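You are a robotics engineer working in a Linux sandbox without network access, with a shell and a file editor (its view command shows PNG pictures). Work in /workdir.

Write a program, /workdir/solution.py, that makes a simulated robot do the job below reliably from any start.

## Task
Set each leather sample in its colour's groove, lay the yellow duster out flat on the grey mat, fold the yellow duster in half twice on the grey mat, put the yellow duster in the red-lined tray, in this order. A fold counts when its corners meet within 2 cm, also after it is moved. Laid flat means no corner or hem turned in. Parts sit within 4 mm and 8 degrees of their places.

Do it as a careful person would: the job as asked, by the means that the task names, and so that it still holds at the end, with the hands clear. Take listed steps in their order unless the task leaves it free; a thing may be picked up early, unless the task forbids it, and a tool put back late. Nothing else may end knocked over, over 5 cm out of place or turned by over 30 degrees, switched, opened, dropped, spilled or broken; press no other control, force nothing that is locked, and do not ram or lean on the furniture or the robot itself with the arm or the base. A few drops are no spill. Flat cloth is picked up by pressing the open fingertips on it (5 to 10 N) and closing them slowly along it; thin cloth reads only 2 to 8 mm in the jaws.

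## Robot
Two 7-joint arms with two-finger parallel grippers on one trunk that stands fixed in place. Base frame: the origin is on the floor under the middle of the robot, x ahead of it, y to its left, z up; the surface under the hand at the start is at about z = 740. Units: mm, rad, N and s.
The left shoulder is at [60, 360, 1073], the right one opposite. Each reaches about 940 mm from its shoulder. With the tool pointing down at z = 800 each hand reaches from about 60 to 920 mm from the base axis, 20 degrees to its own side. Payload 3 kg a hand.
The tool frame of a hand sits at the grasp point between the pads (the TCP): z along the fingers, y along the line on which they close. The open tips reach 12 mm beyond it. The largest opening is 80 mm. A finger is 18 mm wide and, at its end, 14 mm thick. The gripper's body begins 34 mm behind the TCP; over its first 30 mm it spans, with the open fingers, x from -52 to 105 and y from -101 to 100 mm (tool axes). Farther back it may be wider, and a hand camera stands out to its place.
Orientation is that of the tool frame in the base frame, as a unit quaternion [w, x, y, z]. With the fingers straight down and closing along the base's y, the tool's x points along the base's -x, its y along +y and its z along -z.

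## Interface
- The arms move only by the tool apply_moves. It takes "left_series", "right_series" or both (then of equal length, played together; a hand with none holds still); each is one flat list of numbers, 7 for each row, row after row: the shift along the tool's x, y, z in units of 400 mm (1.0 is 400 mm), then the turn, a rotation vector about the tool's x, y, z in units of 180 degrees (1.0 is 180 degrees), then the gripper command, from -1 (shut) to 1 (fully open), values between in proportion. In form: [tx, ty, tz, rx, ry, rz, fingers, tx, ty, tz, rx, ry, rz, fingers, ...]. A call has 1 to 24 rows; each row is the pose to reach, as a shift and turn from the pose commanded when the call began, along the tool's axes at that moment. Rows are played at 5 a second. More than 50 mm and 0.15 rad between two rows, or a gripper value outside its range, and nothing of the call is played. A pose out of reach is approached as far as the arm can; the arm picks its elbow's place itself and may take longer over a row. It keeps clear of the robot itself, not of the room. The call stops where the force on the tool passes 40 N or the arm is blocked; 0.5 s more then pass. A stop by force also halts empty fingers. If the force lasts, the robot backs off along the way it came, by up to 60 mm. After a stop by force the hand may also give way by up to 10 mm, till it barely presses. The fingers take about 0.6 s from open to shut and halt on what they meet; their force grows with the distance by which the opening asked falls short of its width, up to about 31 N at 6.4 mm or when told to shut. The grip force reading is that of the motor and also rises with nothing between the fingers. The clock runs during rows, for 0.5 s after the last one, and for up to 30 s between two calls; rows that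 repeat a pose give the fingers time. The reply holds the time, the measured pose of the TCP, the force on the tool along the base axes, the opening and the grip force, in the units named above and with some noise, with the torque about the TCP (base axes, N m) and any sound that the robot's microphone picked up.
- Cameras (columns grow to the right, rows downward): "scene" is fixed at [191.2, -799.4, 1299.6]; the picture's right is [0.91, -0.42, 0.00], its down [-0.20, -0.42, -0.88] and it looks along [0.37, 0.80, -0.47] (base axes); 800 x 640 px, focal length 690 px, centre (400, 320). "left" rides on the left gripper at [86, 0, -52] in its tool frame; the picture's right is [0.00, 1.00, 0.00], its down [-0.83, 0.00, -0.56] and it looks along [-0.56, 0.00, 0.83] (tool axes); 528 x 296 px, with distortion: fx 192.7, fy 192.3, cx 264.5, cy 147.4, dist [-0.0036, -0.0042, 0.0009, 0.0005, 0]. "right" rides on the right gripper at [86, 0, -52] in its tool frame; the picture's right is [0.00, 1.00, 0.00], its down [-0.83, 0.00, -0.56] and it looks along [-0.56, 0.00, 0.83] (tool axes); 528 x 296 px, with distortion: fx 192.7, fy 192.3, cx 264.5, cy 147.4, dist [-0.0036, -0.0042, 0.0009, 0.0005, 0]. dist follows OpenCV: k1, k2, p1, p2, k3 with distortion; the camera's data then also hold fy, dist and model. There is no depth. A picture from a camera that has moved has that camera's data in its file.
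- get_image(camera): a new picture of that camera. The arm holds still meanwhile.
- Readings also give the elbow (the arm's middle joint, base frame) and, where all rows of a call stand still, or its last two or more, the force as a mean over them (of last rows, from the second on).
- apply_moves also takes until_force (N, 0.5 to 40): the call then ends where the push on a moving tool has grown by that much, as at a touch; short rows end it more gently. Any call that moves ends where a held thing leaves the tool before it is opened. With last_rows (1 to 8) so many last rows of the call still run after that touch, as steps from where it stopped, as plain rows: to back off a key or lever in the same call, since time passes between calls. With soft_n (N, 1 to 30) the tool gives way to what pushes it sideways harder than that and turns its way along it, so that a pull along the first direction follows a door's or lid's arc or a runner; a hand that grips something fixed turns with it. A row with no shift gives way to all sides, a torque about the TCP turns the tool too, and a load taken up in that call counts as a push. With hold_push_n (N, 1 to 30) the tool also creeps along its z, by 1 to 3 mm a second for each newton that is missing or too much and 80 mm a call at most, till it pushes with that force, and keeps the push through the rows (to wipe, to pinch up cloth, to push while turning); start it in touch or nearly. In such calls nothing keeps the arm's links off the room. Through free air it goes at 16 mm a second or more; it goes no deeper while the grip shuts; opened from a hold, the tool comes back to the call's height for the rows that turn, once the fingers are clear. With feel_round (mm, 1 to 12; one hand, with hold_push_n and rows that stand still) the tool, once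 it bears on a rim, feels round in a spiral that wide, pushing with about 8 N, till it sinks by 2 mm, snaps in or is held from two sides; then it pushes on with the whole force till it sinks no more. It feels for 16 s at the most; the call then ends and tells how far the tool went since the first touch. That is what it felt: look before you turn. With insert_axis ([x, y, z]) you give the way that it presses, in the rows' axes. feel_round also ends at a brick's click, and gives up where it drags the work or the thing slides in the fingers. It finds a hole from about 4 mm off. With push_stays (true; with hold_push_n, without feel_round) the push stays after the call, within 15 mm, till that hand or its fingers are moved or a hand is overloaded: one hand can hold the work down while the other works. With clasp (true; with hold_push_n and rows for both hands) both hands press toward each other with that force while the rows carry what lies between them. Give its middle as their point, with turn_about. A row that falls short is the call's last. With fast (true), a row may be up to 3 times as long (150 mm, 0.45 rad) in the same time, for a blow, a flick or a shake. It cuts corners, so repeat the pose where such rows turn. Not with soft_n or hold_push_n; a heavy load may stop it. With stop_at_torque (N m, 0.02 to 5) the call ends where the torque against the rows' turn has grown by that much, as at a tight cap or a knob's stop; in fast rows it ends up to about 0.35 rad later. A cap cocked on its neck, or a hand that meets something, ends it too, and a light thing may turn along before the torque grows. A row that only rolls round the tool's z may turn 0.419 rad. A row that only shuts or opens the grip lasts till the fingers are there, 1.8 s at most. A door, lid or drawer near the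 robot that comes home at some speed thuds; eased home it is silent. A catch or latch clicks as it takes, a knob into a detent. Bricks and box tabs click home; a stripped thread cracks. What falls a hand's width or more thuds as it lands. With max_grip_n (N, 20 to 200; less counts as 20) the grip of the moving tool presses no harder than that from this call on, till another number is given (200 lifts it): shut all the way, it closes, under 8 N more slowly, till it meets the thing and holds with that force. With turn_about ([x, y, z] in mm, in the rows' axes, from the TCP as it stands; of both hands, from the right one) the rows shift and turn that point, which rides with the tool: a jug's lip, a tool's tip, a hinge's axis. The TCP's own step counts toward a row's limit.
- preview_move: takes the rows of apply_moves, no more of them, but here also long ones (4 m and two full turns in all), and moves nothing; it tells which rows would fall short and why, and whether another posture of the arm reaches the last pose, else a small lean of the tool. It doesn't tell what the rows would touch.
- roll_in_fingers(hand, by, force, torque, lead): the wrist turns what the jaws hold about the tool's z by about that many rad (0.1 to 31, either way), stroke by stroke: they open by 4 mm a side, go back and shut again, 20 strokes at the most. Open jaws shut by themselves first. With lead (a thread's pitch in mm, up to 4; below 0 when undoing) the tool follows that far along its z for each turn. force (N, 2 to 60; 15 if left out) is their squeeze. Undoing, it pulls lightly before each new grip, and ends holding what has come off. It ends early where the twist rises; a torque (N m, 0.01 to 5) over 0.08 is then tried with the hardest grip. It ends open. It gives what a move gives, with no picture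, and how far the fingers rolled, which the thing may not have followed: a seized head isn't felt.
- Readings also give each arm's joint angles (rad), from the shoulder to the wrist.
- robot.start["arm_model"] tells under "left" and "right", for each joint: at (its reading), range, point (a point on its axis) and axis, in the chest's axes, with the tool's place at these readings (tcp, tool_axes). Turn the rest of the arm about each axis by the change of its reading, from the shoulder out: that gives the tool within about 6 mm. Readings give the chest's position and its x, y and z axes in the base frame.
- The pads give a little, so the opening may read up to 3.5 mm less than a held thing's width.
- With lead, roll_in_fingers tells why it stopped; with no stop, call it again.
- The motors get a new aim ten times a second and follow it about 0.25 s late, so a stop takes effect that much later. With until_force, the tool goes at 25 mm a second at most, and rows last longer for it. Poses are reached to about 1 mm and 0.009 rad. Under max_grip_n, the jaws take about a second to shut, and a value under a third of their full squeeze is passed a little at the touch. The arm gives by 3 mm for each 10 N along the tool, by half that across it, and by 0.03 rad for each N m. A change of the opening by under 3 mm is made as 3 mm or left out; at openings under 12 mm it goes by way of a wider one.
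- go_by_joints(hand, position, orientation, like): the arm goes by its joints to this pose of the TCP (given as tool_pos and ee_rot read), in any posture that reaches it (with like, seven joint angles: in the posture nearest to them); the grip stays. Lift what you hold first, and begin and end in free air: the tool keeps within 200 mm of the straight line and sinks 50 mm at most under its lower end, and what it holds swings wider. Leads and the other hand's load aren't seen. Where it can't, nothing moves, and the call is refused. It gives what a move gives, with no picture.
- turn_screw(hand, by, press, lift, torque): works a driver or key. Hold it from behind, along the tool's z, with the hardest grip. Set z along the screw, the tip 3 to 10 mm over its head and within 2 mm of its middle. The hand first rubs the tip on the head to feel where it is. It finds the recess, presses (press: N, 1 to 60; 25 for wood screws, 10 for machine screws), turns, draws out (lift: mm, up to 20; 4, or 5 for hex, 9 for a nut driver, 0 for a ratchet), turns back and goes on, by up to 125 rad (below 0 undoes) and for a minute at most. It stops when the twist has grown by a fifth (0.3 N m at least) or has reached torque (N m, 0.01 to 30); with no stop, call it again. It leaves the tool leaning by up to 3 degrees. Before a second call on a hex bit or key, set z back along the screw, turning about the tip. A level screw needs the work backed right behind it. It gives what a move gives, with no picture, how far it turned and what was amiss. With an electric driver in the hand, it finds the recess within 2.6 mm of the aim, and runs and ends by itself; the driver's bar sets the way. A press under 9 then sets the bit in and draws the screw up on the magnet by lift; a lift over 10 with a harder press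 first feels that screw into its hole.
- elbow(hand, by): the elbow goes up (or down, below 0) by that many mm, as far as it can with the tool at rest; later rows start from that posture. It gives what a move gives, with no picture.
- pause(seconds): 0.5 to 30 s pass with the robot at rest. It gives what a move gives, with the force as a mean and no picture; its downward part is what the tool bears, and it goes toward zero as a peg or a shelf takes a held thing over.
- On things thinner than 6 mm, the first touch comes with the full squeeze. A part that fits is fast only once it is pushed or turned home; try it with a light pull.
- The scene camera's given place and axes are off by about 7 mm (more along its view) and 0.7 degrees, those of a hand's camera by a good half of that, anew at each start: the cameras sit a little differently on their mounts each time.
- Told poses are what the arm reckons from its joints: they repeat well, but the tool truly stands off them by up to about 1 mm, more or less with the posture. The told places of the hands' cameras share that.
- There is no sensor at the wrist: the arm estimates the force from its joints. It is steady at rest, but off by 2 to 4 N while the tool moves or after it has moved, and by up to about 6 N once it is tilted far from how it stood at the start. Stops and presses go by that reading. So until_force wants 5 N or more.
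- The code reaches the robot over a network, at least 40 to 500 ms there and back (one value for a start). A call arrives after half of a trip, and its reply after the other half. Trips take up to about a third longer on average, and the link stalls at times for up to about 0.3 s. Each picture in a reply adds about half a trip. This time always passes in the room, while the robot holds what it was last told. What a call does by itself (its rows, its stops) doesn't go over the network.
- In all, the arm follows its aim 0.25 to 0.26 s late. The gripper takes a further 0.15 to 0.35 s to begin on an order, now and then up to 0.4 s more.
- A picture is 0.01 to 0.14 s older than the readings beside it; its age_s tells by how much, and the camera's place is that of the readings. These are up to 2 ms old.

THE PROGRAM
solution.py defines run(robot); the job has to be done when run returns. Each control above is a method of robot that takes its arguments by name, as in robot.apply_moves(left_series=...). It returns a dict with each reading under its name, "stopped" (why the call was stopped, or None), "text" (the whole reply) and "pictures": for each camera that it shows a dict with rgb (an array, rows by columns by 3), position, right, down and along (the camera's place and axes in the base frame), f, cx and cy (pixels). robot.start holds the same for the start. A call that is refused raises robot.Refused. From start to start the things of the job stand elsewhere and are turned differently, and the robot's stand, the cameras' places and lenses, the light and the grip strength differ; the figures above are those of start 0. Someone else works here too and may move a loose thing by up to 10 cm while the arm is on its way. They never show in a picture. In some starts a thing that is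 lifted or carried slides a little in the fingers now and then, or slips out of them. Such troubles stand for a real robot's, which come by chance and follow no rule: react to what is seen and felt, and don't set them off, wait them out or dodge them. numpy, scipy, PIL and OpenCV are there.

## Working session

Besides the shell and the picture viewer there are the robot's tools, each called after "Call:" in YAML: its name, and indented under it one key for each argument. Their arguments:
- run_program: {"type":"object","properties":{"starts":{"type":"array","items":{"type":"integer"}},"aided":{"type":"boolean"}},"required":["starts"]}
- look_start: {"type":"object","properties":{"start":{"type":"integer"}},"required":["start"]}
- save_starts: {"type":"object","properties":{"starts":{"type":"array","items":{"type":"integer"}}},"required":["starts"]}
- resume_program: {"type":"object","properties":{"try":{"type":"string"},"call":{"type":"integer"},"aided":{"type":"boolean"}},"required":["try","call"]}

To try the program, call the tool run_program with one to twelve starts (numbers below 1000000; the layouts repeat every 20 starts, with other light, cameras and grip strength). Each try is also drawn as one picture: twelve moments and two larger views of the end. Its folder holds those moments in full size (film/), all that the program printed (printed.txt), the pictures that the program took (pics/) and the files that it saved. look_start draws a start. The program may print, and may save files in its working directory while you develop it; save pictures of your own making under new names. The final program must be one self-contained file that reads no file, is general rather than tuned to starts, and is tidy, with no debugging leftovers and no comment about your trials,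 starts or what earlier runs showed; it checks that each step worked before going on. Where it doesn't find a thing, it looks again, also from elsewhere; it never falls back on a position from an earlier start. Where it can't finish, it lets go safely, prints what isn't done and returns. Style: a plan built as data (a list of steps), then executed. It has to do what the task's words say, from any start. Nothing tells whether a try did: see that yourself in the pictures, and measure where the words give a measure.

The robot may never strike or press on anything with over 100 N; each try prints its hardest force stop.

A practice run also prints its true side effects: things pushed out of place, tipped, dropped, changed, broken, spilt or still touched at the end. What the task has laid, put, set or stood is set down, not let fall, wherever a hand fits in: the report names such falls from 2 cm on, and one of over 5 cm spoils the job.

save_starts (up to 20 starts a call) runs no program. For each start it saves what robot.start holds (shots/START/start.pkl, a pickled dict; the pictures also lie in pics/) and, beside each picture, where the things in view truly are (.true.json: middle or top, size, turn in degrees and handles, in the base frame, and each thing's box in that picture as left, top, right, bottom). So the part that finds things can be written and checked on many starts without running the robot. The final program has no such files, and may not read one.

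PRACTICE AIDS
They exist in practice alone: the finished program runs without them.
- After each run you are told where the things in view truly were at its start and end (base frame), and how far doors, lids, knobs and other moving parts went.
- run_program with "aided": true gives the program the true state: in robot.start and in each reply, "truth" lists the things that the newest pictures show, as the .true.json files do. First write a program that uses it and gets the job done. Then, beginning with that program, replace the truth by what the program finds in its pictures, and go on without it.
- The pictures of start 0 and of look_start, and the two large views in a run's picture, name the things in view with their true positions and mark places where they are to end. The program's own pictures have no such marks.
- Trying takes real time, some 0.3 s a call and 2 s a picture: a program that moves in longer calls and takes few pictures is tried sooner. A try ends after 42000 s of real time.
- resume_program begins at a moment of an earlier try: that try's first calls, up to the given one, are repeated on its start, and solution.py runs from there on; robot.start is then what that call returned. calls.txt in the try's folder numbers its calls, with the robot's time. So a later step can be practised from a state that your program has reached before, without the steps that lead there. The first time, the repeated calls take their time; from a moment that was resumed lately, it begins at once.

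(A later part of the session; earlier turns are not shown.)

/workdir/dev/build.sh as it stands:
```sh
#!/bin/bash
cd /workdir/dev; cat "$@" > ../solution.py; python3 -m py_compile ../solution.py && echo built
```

```bash
cd /workdir && ls -la . src dev && wc -l src/*.py && cat build.sh b.sh l.sh; cat src/build.sh src/b.sh
```

```text
.:
total 152
drwxr-xr-x  10 agent agent   4096 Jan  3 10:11 .
drwxr-xr-x  22 root  root    4096 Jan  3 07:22 ..
drwxr-xr-x   2 agent agent   4096 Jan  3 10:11 __pycache__
drwxr-xr-x   2 agent agent   4096 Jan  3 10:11 dev
-rwxr-xr-x   1 agent agent    192 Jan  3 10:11 l.sh
drwxr-xr-x   2 agent agent   4096 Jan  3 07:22 pics
drwxr-xr-x 139 agent agent   4096 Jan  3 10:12 runs
drwxr-xr-x  22 agent agent   4096 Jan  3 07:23 shots
-rw-r--r--   1 agent agent 108509 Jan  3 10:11 solution.py
drwxr-xr-x   2 agent agent   4096 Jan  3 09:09 src
drwxr-xr-x   3 agent agent   4096 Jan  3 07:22 start0
drwxr-xr-x   2 agent agent   4096 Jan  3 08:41 v

dev:
total 340
drwxr-xr-x  2 agent agent  4096 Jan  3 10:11 .
drwxr-xr-x 10 agent agent  4096 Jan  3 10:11 ..
-rw-r--r--  1 agent agent   743 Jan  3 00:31 L.py
-rw-r--r--  1 agent agent   798 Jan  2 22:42 M031.pkl
-rwxr-xr-x  1 agent agent   107 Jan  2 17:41 build.sh
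-rw-r--r--  1 agent agent   953 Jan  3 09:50 cal.py
-rw-r--r--  1 agent agent  2328 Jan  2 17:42 cam.py
-rw-r--r--  1 agent agent   306 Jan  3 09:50 cn.py
-rw-r--r--  1 agent agent 16653 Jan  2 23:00 col.pkl
-rw-r--r--  1 agent agent   858 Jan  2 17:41 e1.py
-rw-r--r--  1 agent agent   960 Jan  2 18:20 e10.py
-rw-r--r--  1 agent agent  1512 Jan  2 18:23 e11.py
-rw-r--r--  1 agent agent  1210 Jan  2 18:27 e12.py
-rw-r--r--  1 agent agent  1017 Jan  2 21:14 e13.py
-rw-r--r--  1 agent agent  1626 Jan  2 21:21 e14.py
-rw-r--r--  1 agent agent   844 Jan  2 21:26 e15.py
-rw-r--r--  1 agent agent   324 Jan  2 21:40 e16.py
-rw-r--r--  1 agent agent   614 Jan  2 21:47 e17.py
-rw-r--r--  1 agent agent   851 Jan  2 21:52 e18.py
-rw-r--r--  1 agent agent   162 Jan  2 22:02 e19.py
-rw-r--r--  1 agent agent   824 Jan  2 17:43 e2.py
-rw-r--r--  1 agent agent   152 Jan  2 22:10 e20.py
-rw-r--r--  1 agent agent   207 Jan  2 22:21 e21.py
-rw-r--r--  1 agent agent   689 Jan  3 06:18 e22.py
-rw-r--r--  1 agent agent  1128 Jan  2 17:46 e3.py
-rw-r--r--  1 agent agent  1055 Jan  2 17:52 e4.py
-rw-r--r--  1 agent agent  1406 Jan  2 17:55 e5.py
-rw-r--r--  1 agent agent   722 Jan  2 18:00 e6.py
-rw-r--r--  1 agent agent   970 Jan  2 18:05 e7.py
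-rw-r--r--  1 agent agent  1400 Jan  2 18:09 e8.py
-rw-r--r--  1 agent agent  2135 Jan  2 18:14 e9.py
-rwxr-xr-x  1 agent agent   406 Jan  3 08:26 hs.sh
-rw-r--r--  1 agent agent   334 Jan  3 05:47 hv.py
-rw-r--r--  1 agent agent   478 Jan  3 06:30 hz.py
-rw-r--r--  1 agent agent  1485 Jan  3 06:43 lay.py
-rw-r--r--  1 agent agent 27068 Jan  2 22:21 lib0.py
-rw-r--r--  1 agent agent   872 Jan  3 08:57 pg.py
-rw-r--r--  1 agent agent   908 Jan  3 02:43 pv.py
-rw-r--r--  1 agent agent  1111 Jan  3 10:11 rg.py
-rw-r--r--  1 agent agent   487 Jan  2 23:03 rs.py
-rw-r--r--  1 agent agent   731 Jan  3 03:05 sc.py
-rw-r--r--  1 agent agent   506 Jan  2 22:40 t1.py
-rw-r--r--  1 agent agent   549 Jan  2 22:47 t10.py
-rw-r--r--  1 agent agent   694 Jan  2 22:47 t11.py
-rw-r--r--  1 agent agent   517 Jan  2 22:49 t12.py
-rw-r--r--  1 agent agent   418 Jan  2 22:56 t13.py
-rw-r--r--  1 agent agent   963 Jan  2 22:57 t14.py
-rw-r--r--  1 agent agent   562 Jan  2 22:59 t15.py
-rw-r--r--  1 agent agent   989 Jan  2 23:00 t16.py
-rw-r--r--  1 agent agent   789 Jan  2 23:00 t17.py
-rw-r--r--  1 agent agent   812 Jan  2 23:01 t18.py
-rw-r--r--  1 agent agent  1207 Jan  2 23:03 t19.py
-rw-r--r--  1 agent agent   646 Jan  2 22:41 t2.py
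-rw-r--r--  1 agent agent   284 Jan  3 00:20 t20.py
-rw-r--r--  1 agent agent   670 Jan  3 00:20 t21.py
-rw-r--r--  1 agent agent   622 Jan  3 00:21 t22.py
-rw-r--r--  1 agent agent   487 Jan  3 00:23 t23.py
-rw-r--r--  1 agent agent   121 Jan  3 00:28 t24.py
-rw-r--r--  1 agent agent  1422 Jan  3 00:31 t25.py
-rw-r--r--  1 agent agent   582 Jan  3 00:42 t26.py
-rw-r--r--  1 agent agent   441 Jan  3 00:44 t27.py
-rw-r--r--  1 agent agent   666 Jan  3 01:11 t28.py
-rw-r--r--  1 agent agent  1312 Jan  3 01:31 t29.py
-rw-r--r--  1 agent agent   538 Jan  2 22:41 t3.py
-rw-r--r--  1 agent agent  1359 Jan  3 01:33 t30.py
-rw-r--r--  1 agent agent  1661 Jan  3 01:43 t31.py
-rw-r--r--  1 agent agent   996 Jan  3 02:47 t32.py
-rw-r--r--  1 agent agent   788 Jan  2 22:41 t4.py
-rw-r--r--  1 agent agent  1258 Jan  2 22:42 t5.py
-rw-r--r--  1 agent agent  1325 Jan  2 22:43 t6.py
-rw-r--r--  1 agent agent  1158 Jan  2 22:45 t7.py
-rw-r--r--  1 agent agent   546 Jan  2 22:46 t8.py
-rw-r--r--  1 agent agent   795 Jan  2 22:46 t9.py
-rw-r--r--  1 agent agent   268 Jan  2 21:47 tr.py
-rw-r--r--  1 agent agent   257 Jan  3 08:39 zz.py

src:
total 304
drwxr-xr-x  2 agent agent  4096 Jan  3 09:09 .
drwxr-xr-x 10 agent agent  4096 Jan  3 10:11 ..
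-rwxr-xr-x  1 agent agent   140 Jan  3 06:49 b.sh
-rw-r--r--  1 agent agent 12071 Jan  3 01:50 board.py
-rwxr-xr-x  1 agent agent   107 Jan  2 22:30 build.sh
-rw-r--r--  1 agent agent 27816 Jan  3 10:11 cloth.py
-rw-r--r--  1 agent agent 25372 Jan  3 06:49 cloth_v1.bak
-rw-r--r--  1 agent agent 28091 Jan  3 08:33 cloth_v2.bak
-rw-r--r--  1 agent agent 28091 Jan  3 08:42 cloth_v3.bak
-rw-r--r--  1 agent agent 11693 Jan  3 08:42 core.py
-rw-r--r--  1 agent agent  5318 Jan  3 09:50 debug.py
-rw-r--r--  1 agent agent  2587 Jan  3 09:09 plan.py
-rw-r--r--  1 agent agent 18340 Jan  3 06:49 samples.py
-rw-r--r--  1 agent agent  7441 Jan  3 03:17 shape.py
-rw-r--r--  1 agent agent  8516 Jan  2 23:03 sight.py
-rw-r--r--  1 agent agent  4928 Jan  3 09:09 site.py
-rw-r--r--  1 agent agent  8091 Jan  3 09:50 state.py
-rw-r--r--  1 agent agent  1940 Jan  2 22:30 x1.py
-rw-r--r--  1 agent agent   577 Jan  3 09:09 x10.py
-rw-r--r--  1 agent agent  2485 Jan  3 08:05 x11.py
-rw-r--r--  1 agent agent   339 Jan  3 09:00 x12.py
-rw-r--r--  1 agent agent  1486 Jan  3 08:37 x13.py
-rw-r--r--  1 agent agent   899 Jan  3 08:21 x14.py
-rw-r--r--  1 agent agent  1515 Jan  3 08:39 x15.py
-rw-r--r--  1 agent agent  2349 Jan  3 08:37 x16.py
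-rw-r--r--  1 agent agent  1486 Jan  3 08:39 x17.py
-rw-r--r--  1 agent agent   178 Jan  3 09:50 x18.py
-rw-r--r--  1 agent agent  1706 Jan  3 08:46 x19.py
-rw-r--r--  1 agent agent   513 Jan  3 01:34 x2.py
-rw-r--r--  1 agent agent   246 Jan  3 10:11 x20.py
-rw-r--r--  1 agent agent   383 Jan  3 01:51 x3.py
-rw-r--r--  1 agent agent  1044 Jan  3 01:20 x4.py
-rw-r--r--  1 agent agent   739 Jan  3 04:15 x5.py
-rw-r--r--  1 agent agent  2082 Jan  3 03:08 x6.py
-rw-r--r--  1 agent agent  1160 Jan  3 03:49 x7.py
-rw-r--r--  1 agent agent  2146 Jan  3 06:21 x8.py
-rw-r--r--  1 agent agent   334 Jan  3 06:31 x9.py
-rw-r--r--  1 agent agent  1462 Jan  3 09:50 xr.py
   251 src/board.py
   477 src/cloth.py
   280 src/core.py
    93 src/debug.py
    64 src/plan.py
   350 src/samples.py
   151 src/shape.py
   178 src/sight.py
   102 src/site.py
     1 src/state.py
    29 src/x1.py
    11 src/x10.py
    35 src/x11.py
     7 src/x12.py
    19 src/x13.py
    18 src/x14.py
    20 src/x15.py
    29 src/x16.py
    19 src/x17.py
     5 src/x18.py
    21 src/x19.py
    13 src/x2.py
     6 src/x20.py
    12 src/x3.py
    17 src/x4.py
    18 src/x5.py
    28 src/x6.py
    18 src/x7.py
    29 src/x8.py
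     7 src/x9.py
    23 src/xr.py
  2331 total
#!/bin/bash
cd /workdir; date; for r in $(ls runs | tail -${1:-1}); do echo "== $r"; grep -v "^$" runs/$r/log.txt | sed 's/untwist \[[^]]*\] \[[^]]*\] None/U/' | cut -c1-${W:-900}; echo; done
#!/bin/bash
cd /workdir/src; cat "$@" > ../solution.py; python3 -m py_compile ../solution.py && echo built
#!/bin/bash
cd /workdir/src; ./build.sh core.py sight.py board.py site.py samples.py shape.py cloth.py plan.py debug.py state.py xr.py "$@"cat: build.sh: No such file or directory
cat: b.sh: No such file or directory
```

```bash
cd /workdir/src && cat core.py sight.py
```

```text
"""Sets the leather samples in their grooves, then spreads, folds and puts away the duster.

Lengths are in mm and angles in degrees, in the robot's base frame, unless a comment says otherwise.
"""
import math
from collections import namedtuple
from functools import partial

import cv2
import numpy as np
from scipy import ndimage, optimize
from scipy.spatial.transform import Rotation

SIDES = ("left", "right")
TIP = 12.3                                  # the fingertips reach this far beyond the TCP
CAMERA_AT = np.array([86.5, 0.0, -52.0])    # a hand camera's place in the tool frame
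FINGERS_DOWN = np.diag([-1.0, 1.0, -1.0])
SHOULDERS = {"left": (60.0, 360.0, 1073.0), "right": (60.0, -360.0, 1073.0)}
LOWEST_YAW = {"left": -225.0, "right": -135.0}


class Hitch(Exception):
    """A move or a check has failed; the step may be attempted again."""


# ---------------------------------------------------------------- geometry

def vec(*parts):
    return np.array(parts, float)


def unit(v):
    return np.asarray(v, float) / np.linalg.norm(v)


def length(v):
    return float(np.linalg.norm(v))


def at(point, z):
    return vec(point[0], point[1], z)


def heading(angle):
    return vec(math.cos(math.radians(angle)), math.sin(math.radians(angle)))


def bearing(v):
    return math.degrees(math.atan2(v[1], v[0]))


def leftward(v):
    return vec(-v[1], v[0])


def wrap(angle, period=360.0):
    return (angle + period / 2) % period - period / 2


def placed(points, pose):
    """Points of a thing's own frame in the outer frame, given its pose (x, y, yaw)."""
    points = np.array(points, float)
    ahead = heading(pose[2])
    points[..., :2] = points[..., :1] * ahead + points[..., 1:2] * leftward(ahead) + pose[:2]
    return points


def local(points, pose):
    """Points of the outer frame in the frame of a thing with the pose (x, y, yaw)."""
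    ahead = heading(pose[2])
    return (np.asarray(points, float)[..., :2] - pose[:2]) @ np.array([ahead, leftward(ahead)]).T


def attitude(turn):
    """The tool's axes for (yaw, pitch, roll); at zero the fingers point down and the camera is on the robot's side."""
    return Rotation.from_euler("ZYX", turn, degrees=True).as_matrix() @ FINGERS_DOWN


def turn_of(axes, yaw):
    """The (yaw, pitch, roll) of the tool's axes, with the yaw nearest to the given one."""
    turn = Rotation.from_matrix(axes @ FINGERS_DOWN).as_euler("ZYX", degrees=True)
    turn[0] = yaw + wrap(turn[0] - yaw)
    return turn


def leaning(turn, direction, angle):
    """The turn of a hand that leans by the angle, with its wrist toward the level direction."""
    lean = Rotation.from_rotvec(angle * at(leftward(direction), 0), degrees=True).as_matrix()
    return turn_of(lean @ attitude(turn), turn[0])


def yaw_facing(side, direction):
    """The yaw, within the arm's range, at which the hand's camera looks along the direction."""
    return (bearing(direction) - LOWEST_YAW[side]) % 360 + LOWEST_YAW[side]


To = namedtuple("To", "pos turn grip", defaults=(None, None, None))


def tips_to(point, turn, grip=None):
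    """The hand's pose that has the fingertips at the point."""
    return To(point - TIP * attitude(turn)[:, 2], turn, grip)


def vantage(target, distance, yaw, pitch=23.0, grip=None):
    """The hand's pose that has the target in the middle of the free part of its camera's picture."""
    axes = attitude((yaw, pitch, 0.0))
    sight = axes @ vec(-math.sin(math.radians(23)), 0.0, math.cos(math.radians(23)))
    return To(target - distance * sight - axes @ CAMERA_AT, (yaw, pitch, 0.0), grip)


def within_reach(side, pose):
    wrist = pose.pos - 210 * attitude(pose.turn)[:, 2]
    return length(wrist - SHOULDERS[side]) < 790


# ---------------------------------------------------------------- cameras

class View:
    """A picture with its camera's geometry; mount corrects the camera's told pose, and gain its colour cast."""

    FINGER_ROW = 200

    def __init__(self, picture, mount, gain):
        self.picture, self.gain = picture, gain
        self.rgb = np.asarray(picture["rgb"])
        u, _, vt = np.linalg.svd(np.array([picture["right"], picture["down"], picture["along"]], float))
        told = u @ vt
        self.axes = Rotation.from_rotvec(mount[3:], degrees=True).as_matrix() @ told
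        self.eye = np.array(picture["position"], float) + mount[:3] @ told
        self.focal = vec(picture["f"], picture.get("fy", picture["f"]))
        self.middle = vec(picture["cx"], picture["cy"])
        self.dist = np.array(picture.get("dist", np.zeros(5)), float)

    def project(self, points):
        seen = (np.asarray(points, float) - self.eye) @ self.axes.T
        depth = np.maximum(seen[..., 2], 1e-3)
        x, y = seen[..., 0] / depth, seen[..., 1] / depth
        k1, k2, p1, p2, k3 = self.dist
        r2 = np.minimum(x * x + y * y, 3.0)
        gain = 1 + r2 * (k1 + r2 * (k2 + r2 * k3))
        bent = np.stack([x * gain + 2 * p1 * x * y + p2 * (r2 + 2 * x * x),
                         y * gain + 2 * p2 * x * y + p1 * (r2 + 2 * y * y)], -1)
        return bent * self.focal + self.middle

    def on_level(self, pixels, z):
        """Where the rays through the pixels meet the level z."""
        matrix = np.array([[self.focal[0], 0, self.middle[0]], [0, self.focal[1], self.middle[1]], [0, 0, 1]])
        flat = cv2.undistortPoints(np.asarray(pixels, float).reshape(-1, 1, 2), matrix, self.dist).reshape(-1, 2)
        rays = np.c_[flat, np.ones(len(flat))] @ self.axes
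        return self.eye + rays * (z - self.eye[2]) / rays[:, 2:]

    def shows(self, pixels):
        """Which pixels lie in the picture and clear of the hand's own fingers."""
        rows, columns = self.rgb.shape[:2]
        u, v = pixels[..., 0], pixels[..., 1]
        return (u > 2) & (u < columns - 3) & (v > 2) & (v < self.FINGER_ROW)

    def colours(self, pixels):
        """The picture's colours at an array (rows, columns, 2) of pixels."""
        grid = pixels.astype(np.float32)
        return cv2.remap(self.rgb * np.float32(self.gain), grid[..., 0], grid[..., 1], cv2.INTER_LINEAR,
                         borderMode=cv2.BORDER_REPLICATE)

    def white(self):
        """The lightness of the table, on the scale of tones()."""
        return float(np.log(np.percentile(self.rgb[:self.FINGER_ROW:2, ::2].mean(-1), 90) + 8))


# ---------------------------------------------------------------- arms

class Arms:
    """Plays waypoints on one or both arms and keeps their latest readings."""

    def __init__(self, robot):
        self.robot = robot
        self.reading = robot.start
        self.grip = {side: self.width(side) if self.width(side) > 12 else 0.0 for side in SIDES}
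        self.mount = {side: np.zeros(6) for side in SIDES}
        self.gain = {side: np.ones(3) for side in SIDES}
        self.yaw = {side: 0.0 for side in SIDES}
        for side in SIDES:
            self.yaw[side] = yaw_facing(side, heading(self.turn(side)[0]))

    def pos(self, side):
        return np.array(self.reading[side + "_tool_pos"], float)

    def axes(self, side):
        w, x, y, z = self.reading[side + "_ee_rot"]
        return Rotation.from_quat([x, y, z, w]).as_matrix()

    def tips(self, side):
        return self.pos(side) + TIP * self.axes(side)[:, 2]

    def turn(self, side):
        return turn_of(self.axes(side), self.yaw[side])

    def width(self, side):
        return self.reading[side + "_gripper_width"]

    def look(self, side):
        return View(self.robot.get_image(camera=side)["pictures"][side], self.mount[side], self.gain[side])

    def wait(self, seconds=0.5):
        self.reading = self.robot.pause(seconds=seconds)

    def untwist(self, side, limit=0.7):
        """Brings the elbow back over the arm if it has wandered; the hand must be well clear of things."""
        joints = self.reading[side + "_joint angles"]
        if abs(joints[2]) > limit:
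            offset = (self.pos(side) - SHOULDERS[side])[:2]
            swing = math.radians(bearing(offset))
            upright = [swing, (length(offset) - 450) / 350, 0, joints[3], 0, 1.0, swing - math.radians(self.yaw[side])]
            try:
                self.reading = self.robot.go_by_joints(hand=side, position=self.reading[side + "_tool_pos"],
                                                       orientation=self.reading[side + "_ee_rot"], like=upright)
            except self.robot.Refused:
                self.reading = self.robot.elbow(hand=side, by=200)
            print('untwist', joints, self.reading[side + "_joint angles"], self.reading['stopped'])  #DBG

    def _states(self, ways, step):
        """Cuts the waypoints into rows of (x, y, z, yaw, pitch, roll, grip), equally many for each hand."""
        now = {side: np.r_[self.pos(side), self.turn(side), self.grip[side]] for side in ways}
        states = {side: [] for side in ways}
        for i in range(max(map(len, ways.values()))):
            aims, count = {}, 0
            for side, way in ways.items():
                aims[side] = aim = now[side].copy()
                for part, value in zip((slice(0, 3), slice(3, 6), slice(6, 7)), way[min(i, len(way) - 1)]):
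                    if value is not None:
                        aim[part] = value
                change = aim - now[side]
                count = max(count, length(change[:3]) / step, length(change[3:6]) / 7.5, change.any())
            for side in ways:
                states[side] += list(np.linspace(now[side], aims[side], math.ceil(count) + 1)[1:])
            now = aims
        return states

    def _series(self, side, states):
        origin, axes = self.pos(side), self.axes(side)
        series = []
        for state in states:
            series += list((state[:3] - origin) @ axes / 400)
            series += list(Rotation.from_matrix(axes.T @ attitude(state[3:6])).as_rotvec() / math.pi)
            series.append(np.clip(state[6] / 40 - 1, -1, 1))
        return [float(number) for number in series]

    def move(self, ways, step=40.0, **options):
        """Plays {side: [To, ...]}. Tells whether a touch that was asked for ended it; any other stop is a Hitch."""
        states = self._states(ways, step)
        count = max(map(len, states.values()))
        for rows in np.array_split(range(count), math.ceil(count / 22)) if count else ():
            part = {side: [states[side][row] for row in rows] for side in ways}
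            series = {side + "_series": self._series(side, part[side]) for side in ways}
            try:
                self.reading = self.robot.apply_moves(**series, **options)
            except self.robot.Refused as refusal:
                raise Hitch(f"a move was refused: {refusal}") from refusal
            stopped = self.reading["stopped"]
            for side in ways:
                self.yaw[side] = part[side][-1][3]
                self.grip[side] = self.width(side) if stopped and self.width(side) > 12 else part[side][-1][6]
            if stopped and "as much as was asked" in stopped:
                return True
            if stopped:
                raise Hitch(stopped)
        return False

    def go(self, side, *way, **options):
        return self.move({side: way}, **options)

    def touch(self, side, spot, turn, lowest, highest):
        """Lowers the TCP over the spot till the hand feels a touch below highest, or reaches lowest."""
        if length(self.pos(side)[:2] - spot[:2]) > 10:
            raise Hitch("the hand does not reach the spot")
        for _ in range(4):
            self.go(side, To(at(spot, lowest), turn), step=2.0, until_force=5)
            if self.pos(side)[2] < highest:
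                break
        return self.pos(side)


# ---------------------------------------------------------------- seeing: common tools

class Plan:
    """A square top view of the level z, resampled from a picture; rows run along x and columns along y."""

    def __init__(self, view, middle, size, z, scale):
        self.scale = scale
        steps = np.arange(-size / 2, size / 2, scale)
        self.origin = np.asarray(middle[:2], float) + steps[0]
        self.xy = np.stack(np.meshgrid(middle[0] + steps, middle[1] + steps, indexing="ij"), -1)
        pixels = view.project(np.dstack([self.xy, np.full(self.xy.shape[:2], z)]))
        self.seen = view.shows(pixels)
        self.rgb = view.colours(pixels)

    def point(self, cell):
        return self.origin + np.asarray(cell, float) * self.scale

    def sample(self, image, points):
        cells = (np.asarray(points, float)[..., :2] - self.origin) / self.scale
        return ndimage.map_coordinates(np.asarray(image, np.float32), np.moveaxis(cells, -1, 0), order=1)

    def stencil(self, shape, yaw, reach):
        """The function shape, of points in a thing's own frame, as a filter kernel for that yaw."""
        steps = np.arange(-round(reach / self.scale), round(reach / self.scale) + 1) * self.scale
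        grid = np.stack(np.meshgrid(steps, steps, indexing="ij"), -1)
        return shape(local(grid, vec(0, 0, yaw))).astype(np.float32)

    def match(self, image, shape, reach, yaws):
        """For each cell, the best response of the image to the shape and the yaw that gives it."""
        image = np.asarray(image, np.float32)
        best, best_yaw = np.full(image.shape, -np.inf, np.float32), np.zeros(image.shape)
        for yaw in yaws:
            response = cv2.filter2D(image, -1, self.stencil(shape, yaw, reach), borderType=cv2.BORDER_CONSTANT)
            best_yaw[response > best] = yaw
            best = np.maximum(best, response)
        return best, best_yaw

    def peak(self, response, yaws):
        cell = np.unravel_index(np.argmax(response), response.shape)
        return np.r_[self.point(cell), yaws[cell]], float(response[cell])


def tones(rgb):
    """Logarithmic colours: lightness, red over green, and yellow over blue."""
    r, g, b = np.moveaxis(np.log(np.asarray(rgb, np.float32) + 8), -1, 0)
    return np.stack([(r + g + b) / 3, r - g, (r + g) / 2 - b], -1)


def softened(misfits):
    """Residuals for a least-squares fit that pays little heed to outliers."""
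    return np.sign(misfits) * np.sqrt(np.log1p(misfits ** 2))


def share(mask):
    return mask / max(mask.sum(), 1)


def square_distance(points, half):
    """Signed distance from a rectangle's outline, positive outside."""
    return np.max(np.abs(points) - half, axis=-1)


def square_outline(side, count, margin):
    """Points along a square's sides and the outward normal at each."""
    along = np.linspace(margin - side / 2, side / 2 - margin, count)
    normals = np.repeat([heading(angle) for angle in (0, 90, 180, 270)], count, axis=0)
    return normals * side / 2 + np.tile(along, 4)[:, None] * normals[:, ::-1] * (-1, 1), normals


def dark_edges(view, points, normals, reach, accept):
    """Finds the pixel near each point where the picture turns most from dark to light along the normal.

    accept judges the tones of the dark and the light side. Returns the indices of the points that have such an
    edge within reach (mm), and the edges' pixels.
    """
    start = view.project(points)
    across = view.project(points + np.c_[normals, np.zeros(len(normals))]) - start
    along = view.project(points + np.c_[-normals[:, 1], normals[:, 0], np.zeros(len(normals))]) - start
    along /= np.linalg.norm(along, axis=1, keepdims=True) + 1e-9
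    across -= along * (across * along).sum(1, keepdims=True)
    density = np.linalg.norm(across, axis=1, keepdims=True) + 1e-9
    across = across / density

    def strip(offsets):
        pixels = start[:, None] + offsets[..., None] * across[:, None]
        return pixels, sum(view.colours(pixels + k * along[:, None]) for k in (-1, 0, 1)) / 3

    offsets = np.linspace(-1, 1, 41) * (reach * np.minimum(density, 4) + 0.5)
    rise = (strip(offsets + 1.0)[1] - strip(offsets - 1.0)[1]).mean(-1)
    offset = np.take_along_axis(offsets, rise.argmax(1)[:, None], 1)
    for _ in range(2):
        pixels, colours = strip(offset + np.linspace(-2.5, 2.5, 11))
        dark, light = colours[:, :2].mean(1), colours[:, -2:].mean(1)
        filled = (colours.mean(-1) - dark.mean(-1)[:, None]) / np.maximum((light - dark).mean(-1), 1)[:, None]
        offset = offset + 2.75 * (1 - 2 * np.clip(filled, 0, 1).mean(1, keepdims=True))
    good = np.flatnonzero(view.shows(pixels).all(1) & accept(tones(dark), tones(light)))
    return good, (start + offset * across)[good]


# ---------------------------------------------------------------- the mat, and the cameras' mounts

MAT_SIDE = 390.0
MAT_THICKNESS = 2.0


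def on_mat(points, mat):
    """Signed distance from the mat's outline, negative on the mat."""
    return square_distance(local(points, mat), MAT_SIDE / 2)


def spot_mat(view, z):
    """The rough pose of the mat, a grey square darker than what lies round it, or None."""
    plan = Plan(view, view.eye, 1400, z, 5.0)
    tone = tones(plan.rgb)
    table = np.median(tone[plan.seen & (tone[..., 0] >= np.percentile(tone[plan.seen, 0], 80))], axis=0)
    light, red, yellow = np.moveaxis(tone - table, -1, 0)
    grey = (light < -0.4) & (light > -1.45) & (np.abs(red + 0.06) < 0.12) & (np.abs(yellow + 0.17) < 0.2)
    evidence = plan.seen * (grey * 1.0 - (light > -0.3))

    def shape(points):
        distance = square_distance(points, MAT_SIDE / 2)
        return share((distance < 0) & (distance > -40)) - share((distance > 0) & (distance < 18))

    pose, score = plan.peak(*plan.match(evidence, shape, 0.75 * MAT_SIDE, range(-45, 45, 3)))
    return pose if score > 0.9 else None


def mat_to_table(dark, light):
    return (light[:, 0] - dark[:, 0] > 0.45) & (light[:, 1] - dark[:, 1] < 0.14) & (light[:, 2] - dark[:, 2] < 0.32)


def grey_gain(view, mat, z):
    """The gains of red, green and blue that make the mat neutral grey."""
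    plan = Plan(view, mat, MAT_SIDE / 2, z, 4.0)
    grey = np.median(plan.rgb[plan.seen], axis=0) / view.gain
    return grey.mean() / grey


def calibrate(views, mat, z):
    """Fits the mat's pose and the camera's mount to the mat's edges in one hand's pictures."""
    outline, normals = square_outline(MAT_SIDE, 40, 14)
    # The unknowns: the mat's pose, the bloom of light edges in pixels, the mount, and a small slip of each view.
    known = np.r_[mat, 0.0, np.zeros(6 + 3 * len(views))]
    spread = np.r_[30, 30, 5, 0.3, 4, 4, 6, 0.5, 0.5, 0.5, np.full(3 * len(views), 0.4)]
    guess = known.copy()

    def corrected(guess, number):
        slip = np.r_[guess[10 + 3 * number:13 + 3 * number], 0, 0, 0]
        return View(views[number].picture, guess[4:10] + slip, views[number].gain)

    def misfit(guess, edges, noise):
        parts = []
        for number, index, pixels, levels in edges:
            view = corrected(guess, number)
            points = view.on_level(pixels, levels[:, None])
            beyond = (local(points, guess[:3]) * normals[index]).sum(1) - MAT_SIDE / 2
            parts.append(beyond * view.focal[0] / np.linalg.norm(points - view.eye, axis=1) - guess[3])
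        return np.r_[softened(np.concatenate(parts) / noise), (guess - known) / spread]

    for reach, noise in ((24, 3.0), (14, 1.5), (7, 0.7), (3, 0.3), (2, 0.3)):
        edges = []
        for number in range(len(views)):
            view = corrected(guess, number)
            levels = z - MAT_THICKNESS * (normals @ local(view.eye, guess[:3]) > MAT_SIDE / 2)
            index, pixels = dark_edges(view, np.c_[placed(outline, guess[:3]), levels],
                                       placed(normals, vec(0, 0, guess[2])), reach, mat_to_table)
            if len(index):
                edges.append((number, index, pixels, levels[index]))
        if sum(len(edge[1]) for edge in edges) < 20 * len(views):
            raise Hitch("the mat's edges are not seen well enough")
        fit = optimize.least_squares(misfit, guess, x_scale=spread, args=(edges, noise), max_nfev=12)
        guess = fit.x
    if np.median(np.abs(fit.fun)) > 1.0:
        raise Hitch("the pictures of the mat disagree")
    calibrate.info = (guess[3], np.median(np.abs(fit.fun)) * 0.3, [len(e[1]) for e in edges], np.abs(guess[10:]).max())  #DBG
    return guess[:3], guess[4:10]
```

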